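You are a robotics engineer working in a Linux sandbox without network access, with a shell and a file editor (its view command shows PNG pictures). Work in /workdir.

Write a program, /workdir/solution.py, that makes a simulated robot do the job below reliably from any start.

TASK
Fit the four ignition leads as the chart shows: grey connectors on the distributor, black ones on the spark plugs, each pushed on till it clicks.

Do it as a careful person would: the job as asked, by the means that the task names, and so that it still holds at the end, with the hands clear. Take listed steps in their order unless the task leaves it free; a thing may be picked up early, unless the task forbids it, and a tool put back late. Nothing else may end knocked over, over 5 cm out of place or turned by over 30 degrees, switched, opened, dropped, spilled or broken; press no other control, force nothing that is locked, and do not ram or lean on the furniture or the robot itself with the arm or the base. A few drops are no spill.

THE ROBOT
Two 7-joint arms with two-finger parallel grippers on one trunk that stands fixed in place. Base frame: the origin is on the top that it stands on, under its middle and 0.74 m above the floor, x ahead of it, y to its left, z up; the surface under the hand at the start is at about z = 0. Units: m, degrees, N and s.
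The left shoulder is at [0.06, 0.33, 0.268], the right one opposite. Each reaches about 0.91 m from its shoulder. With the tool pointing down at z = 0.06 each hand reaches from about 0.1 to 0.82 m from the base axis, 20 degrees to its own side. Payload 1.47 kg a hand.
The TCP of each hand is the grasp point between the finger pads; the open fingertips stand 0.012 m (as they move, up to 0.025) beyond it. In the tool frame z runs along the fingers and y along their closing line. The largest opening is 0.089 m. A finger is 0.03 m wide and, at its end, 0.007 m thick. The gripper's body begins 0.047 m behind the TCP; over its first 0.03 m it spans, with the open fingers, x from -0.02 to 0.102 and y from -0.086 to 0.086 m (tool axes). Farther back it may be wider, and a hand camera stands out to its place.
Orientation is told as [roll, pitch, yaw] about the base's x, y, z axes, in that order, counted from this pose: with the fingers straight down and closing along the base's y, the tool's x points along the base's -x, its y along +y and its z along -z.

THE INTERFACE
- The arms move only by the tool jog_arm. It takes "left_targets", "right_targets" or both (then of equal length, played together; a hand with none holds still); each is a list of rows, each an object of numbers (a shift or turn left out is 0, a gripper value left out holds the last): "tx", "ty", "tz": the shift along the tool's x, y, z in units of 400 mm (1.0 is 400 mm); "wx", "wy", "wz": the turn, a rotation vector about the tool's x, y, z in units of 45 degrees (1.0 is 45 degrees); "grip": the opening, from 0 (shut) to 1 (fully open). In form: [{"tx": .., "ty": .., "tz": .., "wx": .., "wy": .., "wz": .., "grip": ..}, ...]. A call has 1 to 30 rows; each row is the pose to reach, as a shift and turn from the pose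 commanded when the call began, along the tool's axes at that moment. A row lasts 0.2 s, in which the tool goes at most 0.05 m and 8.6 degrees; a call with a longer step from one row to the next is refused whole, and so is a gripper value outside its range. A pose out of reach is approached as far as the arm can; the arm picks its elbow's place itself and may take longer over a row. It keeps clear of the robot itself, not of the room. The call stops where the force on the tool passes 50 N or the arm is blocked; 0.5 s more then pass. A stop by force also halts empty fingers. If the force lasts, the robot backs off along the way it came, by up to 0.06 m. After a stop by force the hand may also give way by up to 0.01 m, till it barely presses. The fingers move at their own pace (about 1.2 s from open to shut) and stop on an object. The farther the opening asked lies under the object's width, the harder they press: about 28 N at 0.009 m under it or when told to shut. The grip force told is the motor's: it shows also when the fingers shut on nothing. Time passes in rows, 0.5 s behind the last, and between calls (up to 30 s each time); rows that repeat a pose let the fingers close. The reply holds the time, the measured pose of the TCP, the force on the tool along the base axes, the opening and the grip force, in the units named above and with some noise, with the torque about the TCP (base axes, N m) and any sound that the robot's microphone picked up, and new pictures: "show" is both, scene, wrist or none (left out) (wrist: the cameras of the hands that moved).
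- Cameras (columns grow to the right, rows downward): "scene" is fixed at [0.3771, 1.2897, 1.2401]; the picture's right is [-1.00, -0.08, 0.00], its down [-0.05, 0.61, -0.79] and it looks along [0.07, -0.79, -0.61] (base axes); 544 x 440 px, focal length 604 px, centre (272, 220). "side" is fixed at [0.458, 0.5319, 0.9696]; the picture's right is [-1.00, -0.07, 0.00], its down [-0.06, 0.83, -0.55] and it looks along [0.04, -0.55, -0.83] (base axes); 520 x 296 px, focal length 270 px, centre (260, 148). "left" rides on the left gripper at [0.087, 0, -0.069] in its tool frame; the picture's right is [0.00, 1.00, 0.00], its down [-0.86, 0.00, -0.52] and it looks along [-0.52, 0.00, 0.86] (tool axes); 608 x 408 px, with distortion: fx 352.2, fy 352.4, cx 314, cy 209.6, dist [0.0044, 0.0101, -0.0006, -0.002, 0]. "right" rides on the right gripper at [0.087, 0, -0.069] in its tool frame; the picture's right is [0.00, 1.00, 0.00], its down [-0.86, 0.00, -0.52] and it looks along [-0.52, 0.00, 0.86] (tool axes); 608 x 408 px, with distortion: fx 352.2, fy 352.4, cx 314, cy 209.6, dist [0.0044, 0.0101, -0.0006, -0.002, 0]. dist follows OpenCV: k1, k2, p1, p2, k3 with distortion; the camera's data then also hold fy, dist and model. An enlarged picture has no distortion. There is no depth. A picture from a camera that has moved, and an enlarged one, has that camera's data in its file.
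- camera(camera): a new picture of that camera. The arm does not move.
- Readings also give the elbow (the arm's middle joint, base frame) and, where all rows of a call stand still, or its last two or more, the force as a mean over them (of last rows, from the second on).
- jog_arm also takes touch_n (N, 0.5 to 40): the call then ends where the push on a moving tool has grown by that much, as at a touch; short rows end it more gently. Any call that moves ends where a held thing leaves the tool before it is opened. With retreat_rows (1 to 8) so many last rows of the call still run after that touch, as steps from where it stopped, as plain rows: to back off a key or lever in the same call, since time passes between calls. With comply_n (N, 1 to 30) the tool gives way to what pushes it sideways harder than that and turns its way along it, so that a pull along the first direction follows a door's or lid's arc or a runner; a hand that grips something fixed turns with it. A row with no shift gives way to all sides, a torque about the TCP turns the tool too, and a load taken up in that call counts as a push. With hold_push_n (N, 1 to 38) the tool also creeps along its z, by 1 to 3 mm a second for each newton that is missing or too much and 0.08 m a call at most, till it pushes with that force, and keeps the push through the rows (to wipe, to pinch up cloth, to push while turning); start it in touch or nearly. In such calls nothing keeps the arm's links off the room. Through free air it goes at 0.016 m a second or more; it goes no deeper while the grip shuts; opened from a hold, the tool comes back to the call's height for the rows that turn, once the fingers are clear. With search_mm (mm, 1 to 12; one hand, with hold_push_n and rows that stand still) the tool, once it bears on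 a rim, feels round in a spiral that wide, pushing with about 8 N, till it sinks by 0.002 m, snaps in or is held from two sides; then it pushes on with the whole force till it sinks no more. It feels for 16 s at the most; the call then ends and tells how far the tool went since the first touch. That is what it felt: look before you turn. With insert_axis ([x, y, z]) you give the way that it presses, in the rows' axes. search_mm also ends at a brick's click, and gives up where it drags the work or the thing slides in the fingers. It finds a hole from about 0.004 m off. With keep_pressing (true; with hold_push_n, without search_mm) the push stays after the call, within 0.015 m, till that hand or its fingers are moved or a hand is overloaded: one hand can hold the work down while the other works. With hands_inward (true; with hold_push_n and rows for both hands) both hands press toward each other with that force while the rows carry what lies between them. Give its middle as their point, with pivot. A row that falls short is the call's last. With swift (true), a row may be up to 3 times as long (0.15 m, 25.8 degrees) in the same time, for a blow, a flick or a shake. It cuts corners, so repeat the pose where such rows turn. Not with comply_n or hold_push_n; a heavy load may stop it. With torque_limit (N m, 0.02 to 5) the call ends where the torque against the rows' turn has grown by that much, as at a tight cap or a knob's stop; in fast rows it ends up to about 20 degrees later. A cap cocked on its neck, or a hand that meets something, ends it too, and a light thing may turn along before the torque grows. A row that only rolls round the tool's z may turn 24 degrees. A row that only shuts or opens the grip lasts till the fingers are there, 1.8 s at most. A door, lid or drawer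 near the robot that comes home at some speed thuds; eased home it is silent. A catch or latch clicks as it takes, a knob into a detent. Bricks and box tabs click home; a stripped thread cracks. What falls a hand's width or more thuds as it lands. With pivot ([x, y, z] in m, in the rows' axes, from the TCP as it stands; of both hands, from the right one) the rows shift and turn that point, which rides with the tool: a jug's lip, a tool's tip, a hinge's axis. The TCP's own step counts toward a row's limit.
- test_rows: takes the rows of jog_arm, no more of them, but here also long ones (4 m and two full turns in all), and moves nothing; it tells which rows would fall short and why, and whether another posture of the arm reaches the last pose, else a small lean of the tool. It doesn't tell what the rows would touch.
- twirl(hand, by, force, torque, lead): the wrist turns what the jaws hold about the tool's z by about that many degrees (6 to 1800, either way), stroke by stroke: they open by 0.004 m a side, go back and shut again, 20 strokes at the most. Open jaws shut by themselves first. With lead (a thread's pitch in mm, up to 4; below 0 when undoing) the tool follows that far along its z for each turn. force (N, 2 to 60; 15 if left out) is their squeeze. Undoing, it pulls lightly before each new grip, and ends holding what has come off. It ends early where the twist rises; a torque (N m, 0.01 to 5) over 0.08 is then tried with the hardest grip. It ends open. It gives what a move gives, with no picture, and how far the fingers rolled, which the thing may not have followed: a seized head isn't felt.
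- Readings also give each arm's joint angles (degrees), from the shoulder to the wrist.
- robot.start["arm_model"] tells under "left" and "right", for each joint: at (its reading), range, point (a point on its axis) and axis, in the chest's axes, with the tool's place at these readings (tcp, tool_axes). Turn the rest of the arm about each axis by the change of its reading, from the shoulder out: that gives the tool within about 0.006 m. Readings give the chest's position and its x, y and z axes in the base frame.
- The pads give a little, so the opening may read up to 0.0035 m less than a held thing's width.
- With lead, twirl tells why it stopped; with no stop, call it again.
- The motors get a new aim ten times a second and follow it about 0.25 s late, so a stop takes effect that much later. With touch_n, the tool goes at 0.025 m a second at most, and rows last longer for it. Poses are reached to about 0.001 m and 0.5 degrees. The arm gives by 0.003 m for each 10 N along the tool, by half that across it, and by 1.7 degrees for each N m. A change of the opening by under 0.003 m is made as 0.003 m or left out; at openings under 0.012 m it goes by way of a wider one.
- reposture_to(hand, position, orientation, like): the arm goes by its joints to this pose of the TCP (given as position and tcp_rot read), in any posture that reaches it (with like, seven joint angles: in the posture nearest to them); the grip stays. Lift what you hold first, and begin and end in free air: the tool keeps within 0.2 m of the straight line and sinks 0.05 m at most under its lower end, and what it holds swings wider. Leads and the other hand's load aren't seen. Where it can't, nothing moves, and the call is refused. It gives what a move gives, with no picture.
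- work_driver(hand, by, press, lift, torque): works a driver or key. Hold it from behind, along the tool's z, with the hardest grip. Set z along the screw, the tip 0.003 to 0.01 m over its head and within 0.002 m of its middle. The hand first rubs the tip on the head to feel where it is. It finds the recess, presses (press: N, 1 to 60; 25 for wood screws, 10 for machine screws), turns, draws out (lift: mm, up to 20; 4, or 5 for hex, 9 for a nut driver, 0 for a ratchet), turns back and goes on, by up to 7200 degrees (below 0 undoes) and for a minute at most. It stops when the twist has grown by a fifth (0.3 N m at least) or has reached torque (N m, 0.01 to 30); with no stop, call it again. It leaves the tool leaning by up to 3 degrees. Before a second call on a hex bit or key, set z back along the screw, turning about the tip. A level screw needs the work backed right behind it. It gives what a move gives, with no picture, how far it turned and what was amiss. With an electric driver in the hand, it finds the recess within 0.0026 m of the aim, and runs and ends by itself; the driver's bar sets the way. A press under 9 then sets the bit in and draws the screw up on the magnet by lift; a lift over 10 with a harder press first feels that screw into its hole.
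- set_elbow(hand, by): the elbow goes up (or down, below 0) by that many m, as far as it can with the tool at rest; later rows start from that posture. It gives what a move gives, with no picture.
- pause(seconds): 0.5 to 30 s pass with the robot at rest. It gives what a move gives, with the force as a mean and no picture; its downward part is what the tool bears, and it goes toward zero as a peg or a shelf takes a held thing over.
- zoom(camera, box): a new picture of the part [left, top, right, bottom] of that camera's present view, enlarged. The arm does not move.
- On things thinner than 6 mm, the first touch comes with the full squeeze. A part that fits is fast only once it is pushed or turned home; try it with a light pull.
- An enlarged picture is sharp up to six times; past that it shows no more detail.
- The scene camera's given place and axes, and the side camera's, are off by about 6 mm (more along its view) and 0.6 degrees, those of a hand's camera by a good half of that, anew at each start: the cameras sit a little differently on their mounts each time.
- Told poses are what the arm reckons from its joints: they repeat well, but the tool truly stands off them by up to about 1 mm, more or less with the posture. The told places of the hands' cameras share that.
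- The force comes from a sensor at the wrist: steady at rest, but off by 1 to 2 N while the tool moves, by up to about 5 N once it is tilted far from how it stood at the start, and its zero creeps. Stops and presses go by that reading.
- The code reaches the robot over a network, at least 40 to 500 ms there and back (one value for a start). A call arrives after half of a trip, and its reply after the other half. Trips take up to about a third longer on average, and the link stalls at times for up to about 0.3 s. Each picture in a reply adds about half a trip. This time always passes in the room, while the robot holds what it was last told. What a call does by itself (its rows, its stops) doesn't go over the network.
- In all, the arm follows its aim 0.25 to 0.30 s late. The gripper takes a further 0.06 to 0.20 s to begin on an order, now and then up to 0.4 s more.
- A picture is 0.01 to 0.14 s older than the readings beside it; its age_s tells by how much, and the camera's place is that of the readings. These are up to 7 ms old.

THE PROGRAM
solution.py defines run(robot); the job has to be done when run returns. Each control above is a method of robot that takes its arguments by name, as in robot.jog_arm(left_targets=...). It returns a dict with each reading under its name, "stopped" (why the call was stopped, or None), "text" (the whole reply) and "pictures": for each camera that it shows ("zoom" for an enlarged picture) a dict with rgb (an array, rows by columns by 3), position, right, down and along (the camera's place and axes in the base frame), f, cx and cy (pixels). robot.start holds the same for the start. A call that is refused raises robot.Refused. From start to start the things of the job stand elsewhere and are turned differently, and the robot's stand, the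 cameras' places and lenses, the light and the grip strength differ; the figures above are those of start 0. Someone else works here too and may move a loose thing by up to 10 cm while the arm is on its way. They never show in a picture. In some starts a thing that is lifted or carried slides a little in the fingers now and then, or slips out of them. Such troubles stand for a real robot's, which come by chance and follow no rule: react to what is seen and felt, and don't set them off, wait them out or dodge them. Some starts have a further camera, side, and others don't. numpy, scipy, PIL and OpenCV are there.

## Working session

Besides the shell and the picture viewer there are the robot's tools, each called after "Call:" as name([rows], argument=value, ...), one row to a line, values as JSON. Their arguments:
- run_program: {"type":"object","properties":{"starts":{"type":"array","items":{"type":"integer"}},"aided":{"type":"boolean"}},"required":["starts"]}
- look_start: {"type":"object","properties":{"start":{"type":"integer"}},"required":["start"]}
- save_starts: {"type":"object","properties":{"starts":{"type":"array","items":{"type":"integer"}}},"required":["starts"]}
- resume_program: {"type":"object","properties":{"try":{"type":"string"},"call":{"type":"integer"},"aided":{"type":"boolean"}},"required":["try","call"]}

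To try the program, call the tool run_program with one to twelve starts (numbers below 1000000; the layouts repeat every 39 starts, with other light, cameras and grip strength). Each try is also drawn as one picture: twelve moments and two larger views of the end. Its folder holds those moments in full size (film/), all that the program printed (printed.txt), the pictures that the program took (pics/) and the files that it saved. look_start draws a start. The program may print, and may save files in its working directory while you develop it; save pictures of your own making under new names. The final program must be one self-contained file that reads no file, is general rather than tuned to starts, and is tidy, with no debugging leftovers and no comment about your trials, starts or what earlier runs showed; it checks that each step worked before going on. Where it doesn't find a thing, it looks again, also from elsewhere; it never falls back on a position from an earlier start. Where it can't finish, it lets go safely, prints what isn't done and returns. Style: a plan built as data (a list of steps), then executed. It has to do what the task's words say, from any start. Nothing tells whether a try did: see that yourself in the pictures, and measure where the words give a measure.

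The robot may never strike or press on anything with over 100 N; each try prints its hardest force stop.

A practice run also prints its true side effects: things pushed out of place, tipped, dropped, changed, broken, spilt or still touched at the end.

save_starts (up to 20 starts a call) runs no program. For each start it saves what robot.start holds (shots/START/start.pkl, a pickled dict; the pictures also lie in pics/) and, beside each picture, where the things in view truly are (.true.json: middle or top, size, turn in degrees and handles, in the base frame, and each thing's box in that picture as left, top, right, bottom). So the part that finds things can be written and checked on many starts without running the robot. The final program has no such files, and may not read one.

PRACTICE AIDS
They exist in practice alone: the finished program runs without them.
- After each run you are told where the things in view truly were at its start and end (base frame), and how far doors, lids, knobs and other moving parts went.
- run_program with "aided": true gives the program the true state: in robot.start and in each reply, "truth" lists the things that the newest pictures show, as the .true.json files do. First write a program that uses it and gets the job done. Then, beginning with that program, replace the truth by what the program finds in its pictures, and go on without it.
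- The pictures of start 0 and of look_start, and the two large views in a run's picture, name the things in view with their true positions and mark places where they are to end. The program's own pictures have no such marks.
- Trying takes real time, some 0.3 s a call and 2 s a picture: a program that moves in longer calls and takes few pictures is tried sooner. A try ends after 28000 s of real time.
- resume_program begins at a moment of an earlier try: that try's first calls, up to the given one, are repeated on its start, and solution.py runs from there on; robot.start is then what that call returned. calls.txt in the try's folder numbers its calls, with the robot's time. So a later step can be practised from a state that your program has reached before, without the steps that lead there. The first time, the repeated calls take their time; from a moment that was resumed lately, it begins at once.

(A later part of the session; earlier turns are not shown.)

```bash
cd /workdir && sed -n 331,800p parts/50_job.py
```

```text
        if len(self.holds) == 2:
            self.let_go("left", FULL_OPENING)
        for hand in list(self.holds):
            self.park(OTHER[hand], wide=True)
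            self.bring_over(hand, self.rough(-0.04, 0.29, 0.33), self.rough.n)
            self.rig.go(hand, self.carry(hand, self.rough(-0.04, 0.29, 0.16), self.rough.n, 20 * SIDES[hand]),
                        self.carry(hand, self.rough(-0.13, 0.3, 0.025), self.rough.n), step=0.02, touch_n=5)
            self.let_go(hand, 0.06)

    # ---- taking the other end in the air

    def see_hanging(self, hand, spot, side):
        """Finds this hand's connector round a spot in the air; lays the lead down unless just that one hangs there."""
        for rise, distance in ((0.03, 0.14), (0.1, 0.17), (-0.04, 0.17)):
            pictures = []
            for swing in (25, -25, 0):
                axes = tool_axes(pitched(side + swing + 180, 70), 0, 10, level(side + swing))
                self.rig.go(hand, drawn_back((spot + rise * UP, axes), distance), settle=2)
                self.check_holds()
                pictures.append(self.look(hand))
            hanging = [connector for connector in self.loose(pictures[::-1], spot, 0.15)
                       if connector.centre[2] > 0.09 and connector.score > 0.7 and connector.kind is KINDS[hand]]
            if hanging:
                break
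        if len(hanging) != 1:
            self.lay_down()
            raise Trouble(f"{len(hanging)} {KINDS[hand].name}s were seen hanging")
        return hanging[0]

    def take(self, hand):
        """Takes this hand's connector while the lead hangs from the other hand."""
        holder, side = OTHER[hand], -10 + 90 * SIDES[hand]
        spot = self.rough(0.01, 0.3, 0.22 if hand == "left" else 0.25)
        self.park(hand, wide=True)
        self.bring_over(holder, spot - 0.076 * level(-10) - 0.05 * level(side) + 0.183 * UP, pitched(-10, 20))
        self.park(hand)
        self.rig.grip(hand, 0.05)
        connector = self.see_hanging(hand, spot, side)
        if np.linalg.norm(connector.centre - spot) > 0.04:
            before = self.rig.aim[holder][0]
            self.rig.shift(holder, spot - connector.centre, step=0.005, settle=10)
            connector = self.see_hanging(hand, connector.centre + self.rig.aim[holder][0] - before, side)
        for swing in (0, -20, 20, -40, 40):
            towards = level(side + swing) + 0.3 * UP
            pose = grip_pose(connector, 0, towards)
            if is_clear(self.rough, [pose, drawn_back(pose, 0.06)], 0.05) and self.rig.reaches(hand, drawn_back(pose, 0.1), pose):
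                break
        else:
            raise Trouble("the hanging connector is out of reach")
        self.go(hand, drawn_back(pose, 0.1), drawn_back(pose, 0.05), step=0.025, settle=2)
        try:
            connector = self.confirm(connector, self.look(hand))
            self.go(hand, grip_pose(connector, 0, towards), step=0.012)
            self.close_on(hand, connector, FULL_OPENING)
        except Trouble:
            self.rig.go(hand, drawn_back(pose, 0.14), step=0.02, touch_n=6)
            raise

    def side_by_side(self):
        """Turns both hands upright, with the lead between them beside the engine."""
        engine = self.rough
        self.move({"right": [self.carry("right", engine(-0.01, 0.12, 0.32), pitched(engine.heading - 15, 15), 10)],
                   "left": [self.carry("left", engine(0.03, 0.28, 0.3), engine.n, -15)]}, step=0.015, swing=4, settle=2)

    def holds_well(self, hand):
        """Looks at how a connector sits in the fingers: whether it sits well enough to be pushed on."""
        if self.holds[hand].kind is CABLE:
            return False
        now = find_held(self.look(hand), self.held(hand), self.rig.pose(hand)[1][:, 1])
        if now is None:
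            return False
        self.note_hold(hand, now)
        hold, grip = self.holds[hand], GRIPS[now.kind]
        tilt = np.degrees(np.arctan2(-hold.axis[2], hold.axis[0]))
        return grip.depths[0] < hold.centre[2] < grip.depths[1] and abs(hold.centre[0] + grip.along) < 0.008 and abs(tilt - grip.tilt) < 12

    def hold_both_ends(self):
        """Ends with the grey connector of a lead in the right hand and its black one in the left."""
        for _ in range(10):
            if not self.holds:
                self.pick()
            elif len(self.holds) == 1:
                self.take(OTHER[next(iter(self.holds))])
            else:
                self.side_by_side()
                poor = next((hand for hand in self.holds if not self.holds_well(hand)), None)
                if not poor:
                    return
                self.let_go(poor, FULL_OPENING)
        raise Trouble("the lead could not be taken by both connectors")

    # ---- pushing a connector on

    def seat(self, kind, number, hand="right", gap=None):
        """A connector as it sits on its tower or plug, or with its mouth this far before the tip."""
        engine, gap = self.engines[hand], -SEATED[kind] if gap is None else gap
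        return Connector(kind, engine(TIPS[kind][number] + (kind.half + gap) * N), engine.n, 1)

    def facing(self, hand, number, gap, aside=(0, 0), pitch=0):
        """The tool pose that holds the hand's connector this far before its tip, and aside by (u, z)."""
        engine, kind = self.engines[hand], self.holds[hand].kind
        centre = self.seat(kind, number, hand, gap).centre + engine.axes @ (0, *aside)
        return self.carry(hand, centre, pitched(engine.heading, pitch), self.rolls[hand, kind, number])

    def push(self, hand, number, patient):
        """Pushes the held connector on from where it is, and notes it as fitted if it is on.

        The hand gives way sideways, and wiggles the connector where it catches on its way to the catch.
        """
        kind, engine = self.holds[hand].kind, self.engines[hand]
        place, wanted = self.rig.aim[hand]
        unloaded, axes, drift, to_go = self.rig.force(hand), wanted, np.zeros(3), 1
        clicks, pushing, sideways, caught = self.rig.clicks, 0, np.zeros(3), False
        for _ in range(50):
            drift = (drift + 0.00015 * sideways) * (pushing > 2)
            place = place - engine.n * (0.003 if pushing < 12 else 0.002) + 0.0003 * sideways + drift
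            wiggle = [(place + 0.002 * way, axes) for way in (engine.u, UP, -engine.u, -UP) for _ in range(2 * caught)]
            self.rig.go(hand, *wiggle, (place, axes), settle=2)
            if self.rig.clicks > clicks:
                break
            stopped = self.rig.reply["stopped"]
            self.check_holds()
            force, (here, lean) = self.rig.force(hand) - unloaded, self.rig.pose(hand)
            pushing, sideways = force @ engine.n, force - force @ engine.n * engine.n
            before, to_go = to_go, (self.held(hand).centre - self.seat(kind, number, hand).centre) @ engine.n
            caught = bool(pushing > 4 and to_go > max(0.0085, before - 0.001))
            if stopped or pushing > 42 or (here - place) @ engine.n > 0.025:
                if kind is BLACK and to_go < 0.0095:
                    self.fitted[kind, number] = False
                break
            if to_go < -0.01 or pushing > 20 and to_go > 0.0105 and not patient:
                break
            axes = Rotation.from_rotvec(0.7 * turn_between(lean, wanted), degrees=True).as_matrix() @ axes
        self.rig.go(hand, self.rig.pose(hand))
        if self.rig.clicks > clicks:
            self.fitted[kind, number] = True
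        return (kind, number) in self.fitted

    def withdraw(self, hand, number, on):
        """Leaves the tower or plug: without the connector if it is on, else with it."""
        if on or hand not in self.holds or self.holds[hand].kind is CABLE:
            self.let_go(hand, 0.028)
        else:
            self.rig.go(hand, self.facing(hand, number, 0.016), step=0.004)
        self.rig.go(hand, at_least(self.rig.aim[hand], 0.22), step=0.02, touch_n=6)

    def plug_in(self, hand, number):
        """Pushes the held connector onto its tower or plug, and lets go."""
        name, on = self.holds[hand].kind.name, False
        try:
            for trial, aside in enumerate(ASIDES):
                self.go(hand, self.facing(hand, number, 0.014), step=0.01, settle=1)
                if not self.holds_well(hand):
                    raise Trouble(f"the {name} has shifted in the fingers")
                self.go(hand, self.facing(hand, number, 0.012, aside), self.facing(hand, number, 0.005, aside), step=0.01, settle=2)
                if on := self.push(hand, number, patient=trial in (1, 6, 7)):
                    return
            raise Trouble(f"the {name} did not go on")
        finally:
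            self.withdraw(hand, number, on)

    def regrip(self, kind, number):
        """Grips with the right hand a connector that sits on the engine; False if it is not there."""
        self.park("left")
        connector = self.sight(kind, [number])[number]
        if connector:
            pose, opening = grip_pose(connector, self.rolls["right", kind, number]), 0.03 if kind is GREY else 0.038
            self.rig.grip("right", opening)
            self.travel("right", at_least(drawn_back(pose, 0.04), 0.21))
            self.go("right", drawn_back(pose, 0.04), pose, step=0.01, settle=2, touch_n=8)
            self.close_on("right", connector, opening)
        return bool(connector)

    def press_home(self, kind, number):
        """Finishes a push with the right arm, which is the stiffer one along the plugs."""
        if not self.regrip(kind, number):
            del self.fitted[kind, number]
            raise Trouble(f"the {kind.name} has come off")
        try:
            self.push("right", number, patient=True)
        finally:
            self.withdraw("right", number, True)
            self.park("right")
        if not self.fitted[kind, number]:
            raise Trouble(f"the {kind.name} did not click")

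    def unplug_grey(self, number):
        """Pulls a grey connector off again, so that its lead can be taken up anew."""
        if "left" in self.holds:
            self.go("left", self.waiting(number), step=0.015)
        if self.regrip(GREY, number):
            self.withdraw("right", number, False)
        del self.fitted[GREY, number]

    def waiting(self, number, rise=0.0):
        """Where the left hand holds the black connector while the grey one goes on."""
        return self.carry("left", self.rough(0.06, TOWERS[number][1] + 0.18, 0.22 + rise), self.rough.n, -20)

    def fit_grey(self, number):
        if self.attempt % 4 == 3:
            self.lay_down()
        self.hold_both_ends()
        above = self.facing("right", number, 0.02, (0, 0.21 - TOWERS[number][2]), 10)
        self.move({"right": [above, self.facing("right", number, 0.022)],
                   "left": [self.waiting(number, 0.03), self.waiting(number)]}, step=0.015)
        self.plug_in("right", number)
        self.park("right")

    def fit_black(self, number):
        if (BLACK, number) not in self.fitted:
            if (GREY, number) in self.fitted and not ("left" in self.holds and self.holds_well("left")):
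                self.unplug_grey(number)
            if (GREY, number) not in self.fitted:
                self.fit_grey(number)
            while self.rolls["left", BLACK, number] > -36 and not self.rig.reaches("left", self.facing("left", number, 0.026)):
                self.rolls["left", BLACK, number] -= 2
            self.go("left", self.facing("left", number, 0.022, (0.012, 0.04), 5), step=0.015)
            self.plug_in("left", number)
        if not self.fitted[BLACK, number]:
            self.press_home(BLACK, number)
        self.tried.clear()

    # ---- checking

    def sight(self, kind, numbers):
        """Looks at these towers or plugs: the connector that sits on each, or None."""
        seen = dict.fromkeys(numbers)
        engine = self.engines["right"]
        for picture in self.views("right", engine, CHECKS):
            for number in numbers:
                match = find_seated(picture, self.seat(kind, number), SEATED[kind])
                if match.score > (seen[number].score if seen[number] else 0.45):
                    seen[number] = match
            if all(connector and connector.score > 0.7 for connector in seen.values()):
                break
        return seen

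    def check(self, kind):
        """Looks whether all four connectors of a kind still sit home, and pushes home any that stands out."""
        self.park("left")
        self.rig.grip("right", FULL_OPENING)
        seen = self.sight(kind, list(TIPS[kind]))
        self.park("right")
        for number, connector in seen.items():
            if connector is None:
                raise Trouble(f"{kind.name} {number} is not seen in its place")
            if (connector.centre - self.seat(kind, number).centre) @ connector.axis > STANDING_OUT[kind]:
                self.fitted[kind, number] = False
                self.press_home(kind, number)

    def stand_clear(self):
        try:
            self.lay_down()
            for hand in OTHER if self.rough else ():
                self.park(hand)
        except (Trouble, self.robot.Refused) as trouble:
            print(f"standing clear: {trouble}")


# The lowest tower comes first, so that no fitted lead is in the fingers' way.
PLAN = [("find the engine", Job.find_engine, ()),
        ("grey connector on tower 4", Job.fit_grey, (4,)), ("black connector on plug 4", Job.fit_black, (4,)),
        ("grey connector on tower 3", Job.fit_grey, (3,)), ("black connector on plug 3", Job.fit_black, (3,)),
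        ("grey connector on tower 2", Job.fit_grey, (2,)), ("black connector on plug 2", Job.fit_black, (2,)),
        ("grey connector on tower 1", Job.fit_grey, (1,)), ("black connector on plug 1", Job.fit_black, (1,)),
        ("check the grey connectors", Job.check, (GREY,)), ("check the black connectors", Job.check, (BLACK,))]
ATTEMPTS = 10


def run(robot):
    job = Job(robot)
    for index, (name, action, arguments) in enumerate(PLAN):
        for job.attempt in range(ATTEMPTS):
            try:
                action(job, *arguments)
                break
            except (Trouble, robot.Refused) as trouble:
                print(f"{name}: {trouble}")
        else:
            job.stand_clear()
            print("Not done:", "; ".join(step[0] for step in PLAN[index:]))
            return
    print("All four leads are fitted.")
```

```bash
cd /workdir && cat parts/20_picture.py parts/30_engine.py; cat parts/90_dev.py; cat t29.py; cat x7.py; cat lg.sh sum.sh res.py
```

```text
# ---------------------------------------------------------------- pictures

class Picture:
    """A picture freed of distortion, with its camera's place and axes (right, down, along)."""

    def __init__(self, data, mount=np.zeros(6), bench=None):
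        self.focal = np.array([data["f"], data.get("fy", data["f"])])
        self.centre = np.array([data["cx"], data["cy"]]) - 0.5
        self.rgb = data["rgb"]
        if "dist" in data:
            lens = np.array([[self.focal[0], 0, data["cx"]], [0, self.focal[1], data["cy"]], [0, 0, 1]])
            self.rgb = cv2.undistort(self.rgb, lens, np.array(data["dist"], float))
        self.told = np.array(data["position"]), np.column_stack([data["right"], data["down"], data["along"]])
        self.remount(mount)
        self.light = np.log(cv2.GaussianBlur(self.rgb.astype(np.float32), (0, 0), 0.8) + 4)
        tones = self.light @ np.array([[1 / 3, 1, -1], [1 / 3, -1, 0], [1 / 3, 0, 1]], np.float32)
        self.bench = bench_tones(tones) if bench is None else bench
        self.tones = np.moveaxis(tones - self.bench, -1, 0).copy()

    def remount(self, mount):
        """Corrects the told camera by a shift (m) and a turn (rad) in its own axes."""
        place, axes = self.told
        self.place = place + axes @ mount[:3]
        self.axes = axes @ Rotation.from_rotvec(mount[3:]).as_matrix()

    def depth(self, points):
        return (points - self.place) @ self.axes[:, 2]

    def project(self, points):
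        local = (points - self.place) @ self.axes
        return local[..., :2] / np.maximum(local[..., 2:], 1e-3) * self.focal + self.centre

    def rays(self, pixels):
        flat = (pixels - self.centre) / self.focal
        return unit(np.concatenate([flat, np.ones_like(flat[..., :1])], -1) @ self.axes.T)

    def on_level(self, pixels, height):
        rays = self.rays(pixels)
        return self.place + rays * (height - self.place[2]) / np.minimum(rays[..., 2:], -1e-3)

    def shows(self, pixels, margin=2):
        return np.all((pixels > margin) & (pixels < np.array(self.rgb.shape[1::-1]) - 1 - margin), axis=-1)


def sample(image, pixels):
    """The image's values at these pixel places; zero outside it."""
    flat = pixels.reshape(-1, 2).astype(np.float32)
    grid = np.resize(flat, (len(flat) // 1024 + 1, 1024, 2))
    values = cv2.remap(image, grid, None, cv2.INTER_LINEAR)
    return values.reshape(-1, *image.shape[2:])[:len(flat)].reshape(pixels.shape[:-1] + image.shape[2:])


def ramp(values, low, high):
    return np.clip((values - low) / (high - low), 0, 1)


def bench_tones(tones):
    """The bench's brightness, red less green and blue less red: it is the picture's large dull-blue area."""
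    tones = tones[tones[..., 0] > 3.6]
    counts, warm, blue = np.histogram2d(tones[:, 1], tones[:, 2], (20, 28), ((-0.4, 0), (0.04, 0.6)))
    row, column = np.unravel_index(np.argmax(cv2.GaussianBlur(counts, (0, 0), 1)), counts.shape)
    near = tones[np.hypot(tones[:, 1] - warm[row] - 0.01, tones[:, 2] - blue[column] - 0.01) < 0.08]
    return np.median(near, 0) if len(near) else np.array([4.7, -0.18, 0.33], np.float32)


# ---------------------------------------------------------------- the engine
# Engine axes: n points out of the side with the plugs, u from plug 1 to plug 4, z up.
# The origin lies on the bench under the middle of the distributor's tower tips.

N, U, Z = np.eye(3)
TOWERS = {1: (0, 0, 0.103), 3: (0, 0.028, 0.075), 4: (0, 0, 0.047), 2: (0, -0.028, 0.075)}
PLUGS = {number: (-0.04, -0.2 + 0.08 * number, 0.15) for number in (1, 2, 3, 4)}


def oblong(first, second):
    """Points round a rectangle with these half sides, and the outward normal at each."""
    steps = np.linspace(-0.8, 0.8, 9)[:, None]
    sides = [(sign * a, b) for a, b in ((first, second), (second, first)) for sign in (1, -1)]
    return np.vstack([a + steps * b for a, b in sides]), np.repeat([unit(a) for a, _ in sides], len(steps), 0)


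def ring(inner, outer):
    angles = np.radians(np.arange(0, 360, 15))[:, None]
    spokes = np.cos(angles) * U + np.sin(angles) * Z
    return np.vstack([spokes * outer, spokes * inner]), np.vstack([spokes, -spokes])


WHITE, BRASS = np.ones(3, np.float32) / 3, np.array([1.5, -1.5, 0], np.float32)
# Flat marks to measure by: middle, the way it faces, outline, and the colour by which it stands out.
MARKS = ([((-0.096, u - 0.025, 0.1537), N, oblong(0.0082 * U, 0.0093 * Z), WHITE) for _, u, _ in PLUGS.values()]
         + [((-0.114, u, 0.172), Z, oblong(0.011 * U, 0.011 * N), WHITE) for _, u, _ in PLUGS.values()]
         + [((-0.0957, u, 0.0845), N, ring(0.009, 0.014), BRASS) for u in (-0.12, 0.12)])


class Frame:
    """The engine's place on the bench."""

    def __init__(self, x, y, z, heading):
        self.origin, self.heading, self.axes = np.array([x, y, z]), heading, turn(UP, heading)
        self.n, self.u = self.axes[:, 0], self.axes[:, 1]

    def __call__(self, *place):
        return self.origin + np.squeeze(place) @ self.axes.T

    def local(self, points):
        return (points - self.origin) @ self.axes


def patch(n, u, z, facing):
    """A grid of points on a flat piece of the engine, each with the way it faces."""
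    spans = [np.linspace(*span, int(np.ptp(span) / 0.025) + 2) if np.ndim(span) else [span] for span in (n, u, z)]
    points = np.stack(np.meshgrid(*spans), -1).reshape(-1, 3)
    return np.hstack([points, np.tile(facing, (len(points), 1))])


SKIN = {
    "green": np.vstack([patch(-0.096, (0.06, 0.155), (0.03, 0.11), N), patch(-0.096, (-0.155, -0.06), (0.03, 0.11), N),
                        patch(-0.21, (-0.155, 0.155), (0.03, 0.11), -N),
                        patch((-0.2, -0.1), -0.165, (0.03, 0.11), -U), patch((-0.2, -0.1), 0.165, (0.09, 0.11), U)]),
    "red": np.vstack([patch((-0.05, -0.02), (-0.02, 0.02), 0.108, Z), patch(-0.013, (-0.02, 0.02), (0.06, 0.09), N)]),
    "dark": np.vstack([patch((-0.182, -0.174), (-0.14, 0.14), 0.212, Z), patch((-0.14, -0.132), (-0.14, 0.14), 0.212, Z)]),
    "white": np.vstack([patch((-0.16, -0.152), (-0.035, 0.09), 0.215, Z)]
                       + [patch((-0.066, -0.052), u, 0.152, Z) for _, u, _ in PLUGS.values()]),
    "bench": np.vstack([patch((-0.25, -0.24), (-0.2, 0.2), 0, Z), patch((-0.05, -0.04), (0.08, 0.2), 0, Z),
                        patch((-0.05, -0.04), (-0.2, -0.08), 0, Z), patch((-0.24, -0.05), -0.215, 0, Z),
                        patch((-0.24, -0.05), 0.225, 0, Z)]),
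}


def skin_maps(picture):
    """How much each pixel looks like each part of the engine, less how much it looks like the bench."""
    bright, warm, blue = picture.tones
    bench = ramp(-np.hypot(warm, blue), -0.2, -0.1)
    plain = ramp(-np.hypot(warm - 0.17, blue + 0.33), -0.3, -0.18)
    maps = {"green": ramp(-warm, 0.1, 0.25) * ramp(-blue - warm, 0.1, 0.25), "red": ramp(warm, 0.6, 0.85),
            "dark": plain * ramp(-bright, 0.3, 0.6), "white": plain * ramp(bright, 0.0, 0.3)}
    return {**{part: values - bench for part, values in maps.items()}, "bench": 0.5 * bench - maps["green"]}


def skin_score(picture, maps, guesses):
    """How well the picture shows the engine's colours, for each guess (x, y, heading)."""
    axes = Rotation.from_rotvec(guesses[:, 2:] * UP, degrees=True).as_matrix().transpose(0, 2, 1)
    total = 0
    for part, skin in SKIN.items():
        points = (guesses * [1, 1, 0])[:, None] + skin[:, :3] @ axes
        facing = np.sum(skin[:, 3:] @ axes * unit(picture.place - points), -1) > 0.15
        total += (sample(maps[part], picture.project(points)) * facing).sum(1) / np.maximum(facing.sum(1), 0.3 * len(skin))
    return total


def sight_engine(pictures):
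    """The engine's rough place by its colours, and the score of that match."""
    views = [(picture, skin_maps(picture)) for picture in pictures]

    def best_of(guesses, count):
        scores = sum(skin_score(picture, maps, guesses) for picture, maps in views) / len(views)
        order = np.argsort(-scores)[:count]
        return guesses[order], scores[order[0]]

    def lattice(*spans):
        return np.stack(np.meshgrid(*spans), -1).reshape(-1, 3)

    guesses, score = best_of(lattice(np.arange(0.15, 0.8, 0.03), np.arange(-0.5, 0.4, 0.03), np.arange(-180, 180, 15)), 30)
    for size in (1, 0.5, 0.25, 0.12):
        steps = lattice(*[np.linspace(-1, 1, 5)] * 3) * [0.02, 0.02, 8] * size
        guesses, score = best_of((guesses[:, None] + steps).reshape(-1, 3), 8)
    return Frame(*guesses[0, :2], 0, guesses[0, 2]), score


def find_marks(picture, engine, reach):
    """The marks that the picture shows within `reach` pixels of where they should be: (middle, pixel)."""
    found = []
    for middle, facing, (outline, normals), colour in MARKS:
        centre, rim = engine(middle), engine(middle + outline)
        if unit(picture.place - centre) @ engine.axes @ facing < 0.3 or not picture.shows(picture.project(rim), 6).all():
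            continue
        tangents = unit(picture.project(rim + 0.001 * np.cross(normals, facing) @ engine.axes.T) - picture.project(rim))
        across, edge, image = 1.2 * tangents[:, ::-1] * [1, -1], picture.project(rim), picture.light @ colour
        across *= np.sign(np.sum(across * (picture.project(rim + 0.001 * normals @ engine.axes.T) - edge), -1))[:, None]
        offset = np.zeros(2)
        for span in (np.arange(-reach, reach + 1), np.linspace(-1, 1, 11)):
            shifts = offset + np.stack(np.meshgrid(span, span), -1).reshape(-1, 1, 2)
            contrast = sample(image, edge - across + shifts) - sample(image, edge + across + shifts)
            best = np.argmax(np.mean(np.sign(contrast) * np.sqrt(np.abs(contrast)), 1))
            offset = shifts[best, 0]
        if np.mean(contrast[best] > 0.5 * max(np.median(contrast[best]), 0.12)) > 0.85:
            found.append((np.array(middle), picture.project(centre) + offset))
    return found


def adjust(pictures, rough, doubt):
    """The engine's place as one hand reckons it, that hand's true camera mount, and how many marks agree on them."""
    start = np.r_[rough.origin, rough.heading, np.zeros(6)]
    spread = np.array([doubt, doubt, 0.0007, 100 * doubt, 0.002, 0.002, 0.005, 0.004, 0.004, 0.004])

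    def placed(values):
        for picture in pictures:
            picture.remount(values[4:])
        return Frame(*values[:4])

    def misses(values):
        engine = placed(values)
        return np.array([picture.project(engine(middle)) - pixel for picture, middle, pixel in seen]).reshape(-1, 2)

    values = start
    for reach in (24, 8, 4):
        seen = [(picture, *mark) for picture in pictures for mark in find_marks(picture, placed(values), reach)]
        values = least_squares(lambda trial: np.r_[misses(trial).ravel() / 0.5, (trial - start) / spread], values,
                               x_scale=spread, loss="soft_l1").x
    return placed(values), values[4:], np.sum(np.linalg.norm(misses(values), axis=1) < 1.5)


# Boxes that the hand has to stay out of: (n, u, z) of two opposite corners.
SOLIDS = np.array([((-0.225, -0.195, 0), (-0.077, 0.195, 0.014)), ((-0.215, -0.17, 0), (-0.092, 0.17, 0.173)),
                   ((-0.2, -0.16, 0), (-0.125, 0.16, 0.228)), ((-0.19, 0.17, 0), (-0.07, 0.213, 0.09)),
                   ((-0.096, -0.042, 0.033), (0, 0.042, 0.117))]
                  + [((-0.096, u - 0.012, 0.138), (-0.04, u + 0.012, 0.162)) for _, u, _ in PLUGS.values()])


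def hand_shape(opening):
    """Points all over the hand, in the tool's axes."""
    half = opening / 2
    fingers = [(x, side * (half + y), z) for x in (-0.015, 0.015) for side in (-1, 1)
               for y, z in ((0.007, 0.025), (0.009, 0.01), (0.016, -0.005), (0.025, -0.02), (0.034, -0.037), (0.034, -0.055))]
    boxes = (((-0.038, 0.038), (-0.058, 0.058), (-0.15, -0.065)), ((-0.065, -0.038), (-0.03, 0.03), (-0.15, -0.1)),
             ((0.07, 0.104), (-0.022, 0.022), (-0.095, -0.055)), ((-0.045, 0.045), (-0.045, 0.045), (-0.3, -0.15)))
    return np.vstack([fingers] + [patch(*box, Z)[:, :3] for box in boxes])


def in_engine(engine, points, margin):
    local = engine.local(points)[..., None, :]
    return np.all((local > SOLIDS[:, 0] - margin) & (local < SOLIDS[:, 1] + margin), axis=-1).any()


def is_clear(engine, poses, opening):
    """Whether the hand stays above the bench and out of the engine in all these poses."""
    points = np.vstack([place + hand_shape(opening) @ axes.T for place, axes in poses])
    return not in_engine(engine, points, 0.004) and engine.local(points)[:, 2].min() > -0.002


def bench_round(engine, pictures):
    """The bench's tones, taken from the bare bench in front of the engine."""
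    points = engine(patch((-0.05, 0.06), (-0.15, 0.15), 0, Z)[:, :3])
    tones = [sample(np.dstack(picture.tones), picture.project(points))[picture.shows(picture.project(points), 20)] + picture.bench
             for picture in pictures]
    return np.median(np.vstack(tones), 0)


# ======== DEV ONLY
import json as _json, pickle as _pickle
np.set_printoptions(precision=3,suppress=True,linewidth=200)
_D=dict(n=0,truth=[],f=None,pics=[],job=None,clock=0,snaps={})
def _snap(j): return dict(rolls={(h,k.name,n):v for (h,k,n),v in j.rolls.items()},holds={h:(c.kind.name,c.centre,c.axis) for h,c in j.holds.items()},fitted={(k.name,n):v for (k,n),v in j.fitted.items()},stations=list(j.stations),tried=list(j.tried),aim=dict(j.rig.aim))
def _log(*a):
    if _D['f'] is None: _D['f']=open('log.txt','w')
    _D['f'].write(f"[{_D['n']} {_D['clock']:.0f}s] "+' '.join(map(str,a))+'\n'); _D['f'].flush()
def _taxis(t): return level(t['yaw']-90)*np.sin(np.radians(t['tilt']))+UP*np.cos(np.radians(t['tilt']))
def _err(m,tool=None):
    if m is None: return 'none'
    T=[t for t in _D['truth'] if 'conn' in t['name'] and m.kind.name in t['name']]
    s=f"{m.kind.name} {m.score:.2f} at {_D['job'].rough.local(m.centre)}"
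    if not T: return s
    t=min(T,key=lambda t:np.linalg.norm(t['centre']-m.centre)); d=(m.centre-t['centre'])*1000; a=_taxis(t); a=a*np.sign(a@m.axis)
    s+=f" err {np.linalg.norm(d):.1f}mm {np.degrees(np.arccos(min(1,a@m.axis))):.1f}deg"
    mouth=d-1000*m.kind.half*(m.axis-a)
    return s+f" mouth along {mouth@a:.1f} across {np.linalg.norm(mouth-a*(mouth@a)):.1f} z {mouth[2]:.1f}"
class _Spy:
    def __init__(s,r): s.r=r; s.start=r.start; s.Refused=r.Refused
    def __getattr__(s,k):
        f=getattr(s.r,k)
        def g(**kw):
            if _D['job']: _D['snaps'][_D['n']]=_snap(_D['job'])
            _D['n']+=1
            try: r=f(**kw)
            except s.Refused as e: _D['n']-=1; _log('REFUSED',k,e); raise
            _D['clock']=r.get('clock',_D['clock'])
            if r.get('pictures'): _D['truth']=r.get('truth') or []; _D['pics'].append((_D['n'],kw,_D['truth'],{h:(r.get(h+'_position'),r.get(h+'_tcp_rot')) for h in OTHER}))
            L=[l[:150] for l in r['text'].split('\n') if 'short by' in l or 'heard' in l]
            if k=='test_rows': L=[l[:100] for l in L]
            if r.get('stopped') or L: _log('   ',k,r.get('stopped'),L[:2],)
            return r
        return g
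def _wrap(name,after):
    f=getattr(Job,name); static=isinstance(Job.__dict__[name],staticmethod)
    def g(self,*a,**k):
        try: out=f(*a,**k) if static else f(self,*a,**k)
        except Trouble as e: _log(name,'TROUBLE',e); raise
        after(self,out,*a); return out
    setattr(Job,name,g)
_hs=lambda j,h:f"{h} hold {j.holds[h].centre*1000} pitch {np.degrees(np.arctan2(-j.holds[h].axis[2],j.holds[h].axis[0])):.1f} w {j.rig.width(h)}"
_wrap('survey',lambda j,o,h,*a:_log('survey',h,j.engines[h].origin,round(j.engines[h].heading,2),j.optics[h]))
_wrap('first_feasible',lambda j,o,gs,most:(o or gs) and _log('grasp',most,len(gs),o and (round(float(o.cost),2),o.hand,o.roll,round(float(o.opening),4),o.handy,_err(o.spot)) or round(float(gs[0].cost),1)))
_wrap('scan',lambda j,o,t,r:_log('scan',np.round(t,2),' | '.join(_err(c).split(' mouth')[0].replace(' connector','') for c in o[1])))
_wrap('confirm',lambda j,o,*a:_log('confirm',_err(o)))
_wrap('close_on',lambda j,o,h,*a:_log('closed',_hs(j,h)))
_wrap('see_hanging',lambda j,o,h,s,*a:_log('hanging',_err(o),'off',(o.centre-s)*1000,'axis',o.axis))
_wrap('holds_well',lambda j,o,h:_log('inhand',o,_hs(j,h),_err(j.held(h))))
_wrap('let_go',lambda j,o,h,*a:_log('let go',h))
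_wrap('lay_down',lambda j,o:_log('laid down'))
_wrap('bring_over',lambda j,o,h,*a:_log('presented',h,j.rig.reply[h+'_joint angles']))
_wrap('sight',lambda j,o,k,*a:_log('sight',k.name,{n:c and (round(float(c.score),2),round(float((c.centre-j.seat(k,n).centre)@c.axis*1000),1)) for n,c in o.items()}))
_push=Job.push
def _dev_push(j,hand,number,patient):
    go=j.rig.go; L=[]; f0=j.rig.force(hand); kind=j.holds[hand].kind; n=j.engines[hand].n; tip=j.seat(kind,number,hand,0).centre
    def spy(*a,**k):
        o=go(*a,**k); f=j.rig.force(hand)-f0
        if f@n>3 and hand in j.holds: L.append(f"{(tip-j.held(hand).centre)@n*1000:.1f}:{f@n:.0f},{f@j.rough.u:.0f},{f[2]:.0f}")
        return o
    j.rig.go=spy
    try: o=_push(j,hand,number,patient)
    finally: del j.rig.go
    _log('PUSH',hand,number,j.rolls[hand,kind,number],j.fitted.get((kind,number)),' '.join(L if len(L)<9 else L[:3]+['..']+L[-5:])); return o
Job.push=_dev_push
_init=Job.__init__
def _dev_init(j,r): _init(j,r); _D['job']=j
Job.__init__=_dev_init
_run=run
def print(*a): _log('PRINT',*a); _D['last']=a; _D['np']=_D.get('np',0)+1
def run(robot):
    import builtins
    try: _run(_Spy(robot))
    finally:
        j=_D['job']; builtins.print(str(_D.get('last'))[:90],_D.get('np',0)-1)
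        _pickle.dump(dict(snaps=_D['snaps'],arm=robot.start.get('arm_model'),pics=_D['pics'],optics=j.optics,engines={h:(*e.origin,e.heading) for h,e in j.engines.items()}),open('dev.pkl','wb'))

def _restore(robot,S):
    K={k.name:k for k in (GREY,BLACK,CABLE)}; spy=_Spy(robot); spy.start=dict(robot.start,arm_model=S['arm']); _D['n']=S['n']
    if 'left_position' not in spy.start: spy.start.update(robot.pause(seconds=.5)); _D['n']+=1
    j=Job(spy); j.optics=S['optics']; j.engines={h:Frame(*v) for h,v in S['engines'].items()}; j.rough=j.engines['right']
    if S.get('snap'):
        j.holds={h:Connector(K[k],c,a,1) for h,(k,c,a) in S['snap']['holds'].items()}; j.fitted={(K[k],n):v for (k,n),v in S['snap']['fitted'].items()}; j.stations=S['snap']['stations']; j.tried=S['snap']['tried']; j.rig.aim=S['snap']['aim']; j.rolls.update({(h,K[k],n):v for (h,k,n),v in S['snap'].get('rolls',{}).items()})
    return j
def _steps(j,plan):
    for name,action,arguments in plan:
        for j.attempt in range(ATTEMPTS):
            try: action(j,*arguments); break
            except (Trouble,j.robot.Refused) as t: print(name,t)
        else: return print('Not done',name)
    print('done')
exec(open('t28.py').read().split('def opt')[0])
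def opt(name,n,u,e,off,via):
    out={k:[] for k in('lookL','pathL','holdR','lookR','pathR','maxR','gap')}
    for E in PL:
        gaps=[]
        for hand,K,HK in(('left',BLACK,GREY),('right',GREY,BLACK)):
            sg=SIDES[hand]; side=e+90*sg; app=e+off*sg; spot=E(n,u,.22 if hand=='left' else .25)
            ax=unit(.42*level(e)+.9*UP)
            pose=grip_pose(Connector(K,spot,ax,1),0,level(app)+.3*UP)
            FIN={'left':car(BLACK,E(.03,.28,.3),E.n,-15),'right':car(GREY,E(-.01,.12,.32),pitched(E.heading-15,15),10)}
            hp=car(HK,spot-.076*level(e)-.05*level(side)+.183*UP,pitched(e,20))
            looks=[drawn_back((spot+.03*UP,tool_axes(pitched(app+s+180,70),0,10,level(app+s))),.14) for s in(25,0,-25)]
            V=via(E,hand,K,spot,e,pose,FIN[hand])
            path=[part_way(a,b,t) for a,b in((pose,V),(V,FIN[hand])) for t in np.linspace(0,1,11)]
            P=[dist(hand,p) for p in path]; H='L' if hand=='left' else 'R'
            out['look'+H].append(min(dist(hand,l) for l in looks+[drawn_back(pose,.1),pose])); out['path'+H].append(min(P))
            if hand=='left': out['holdR'].append(dist('right',hp))
            else: out['maxR'].append(max(P))
            gaps+=[np.linalg.norm(p[0]-part_way(hp,FIN[OTHER[hand]],t)[0]) for p,t in zip(path,np.r_[np.linspace(0,.5,11),np.linspace(.5,1,11)])]
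        out['gap'].append(min(gaps))
    print(name); 
    for k,v in out.items(): print(f'   {k:6}',' '.join(f'{x*1000:4.0f}' for x in v))
mid=lambda E,h,K,s,e,a,b:part_way(a,b,.5)
def v1(pitch,roll,dx): return lambda E,h,K,s,e,a,b:car(K,(a[0]+b[0])/2+dx*N,pitched(e,pitch),roll*SIDES[h])
opt('now',.01,.3,-10,90,mid)
opt('via 25 -45',.04,.29,-10,80,v1(25,-45,.0))
opt('via 15 -45 dx',.04,.29,-10,80,v1(15,-45,.03))
opt('via 10 -35 dx',.04,.29,-10,80,v1(10,-35,.03))
def exp(j):
    def st(t): _log(t,j.rig.reply['left_joint angles'],j.rig.reply['left_elbow'],j.rig.pose('left')[0],j.rig.reply['text'].split('\n')[0][:150])
    _log('aim',j.rig.aim['left'][0]-j.rig.pose('left')[0], j.robot.start['arm_model']['left']['range'])
    st('start')
    j.rig.keep(j.robot.set_elbow(hand='left',by=0.3)); st('elbow up'); _log('aim',j.rig.aim['left'][0]-j.rig.pose('left')[0])
    try: j.side_by_side()
    except Trouble as e: _log(e)
    st('side')
    j.rig.keep(j.robot.set_elbow(hand='left',by=0.3)); st('elbow up')
    try: j.side_by_side()
    except Trouble as e: _log(e)
    st('side')
#!/bin/bash
# lg.sh run [from [to]]
awk -v a=${2:-0} -v b=${3:-99999} '{n=substr($1,2)+0; if(n>=a&&n<=b)print}' runs/$1/log.txt | grep -v "'heard: snap'\]$" | sed -e 's/mouth along.* z [-0-9.]*//' -e 's/np.float64//g' | cut -c1-${W:-190}
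#!/bin/bash
# sum.sh RUNNO : troubles of each start
for d in runs/$1_*; do echo "== $(basename $d) $(tail -1 $d/log.txt | cut -c1-60)"; grep "PRINT\|laid down\|inhand False\|PUSH.* None\|PUSH.* False" $d/log.txt | grep -v "All four" | sed -e 's/ connector//g' -e 's/mouth along.*//' | cut -c1-${W:-130} | head -${H:-14}; done
import sys,pickle,glob,base64,os
run,n,script=sys.argv[1],int(sys.argv[2]),sys.argv[3]
D=pickle.load(open(f'runs/{run}/dev.pkl','rb'))
S=dict(n=n,optics=D['optics'],engines=D['engines'],snap=D.get('snaps',{}).get(n),arm=D.get('arm') or pickle.load(open('shots/0/start.pkl','rb'))['arm_model'])
src=''.join(open(f).read() for f in sorted(glob.glob('parts/*.py')))+open(script).read()+f'''
_entry=run
def _run(robot):
    import base64
    exp(_restore(robot.r,_pickle.loads(base64.b64decode({base64.b64encode(pickle.dumps(S))!r}))))
'''
open('solution.py','w').write(src); compile(src,'s','exec')
```

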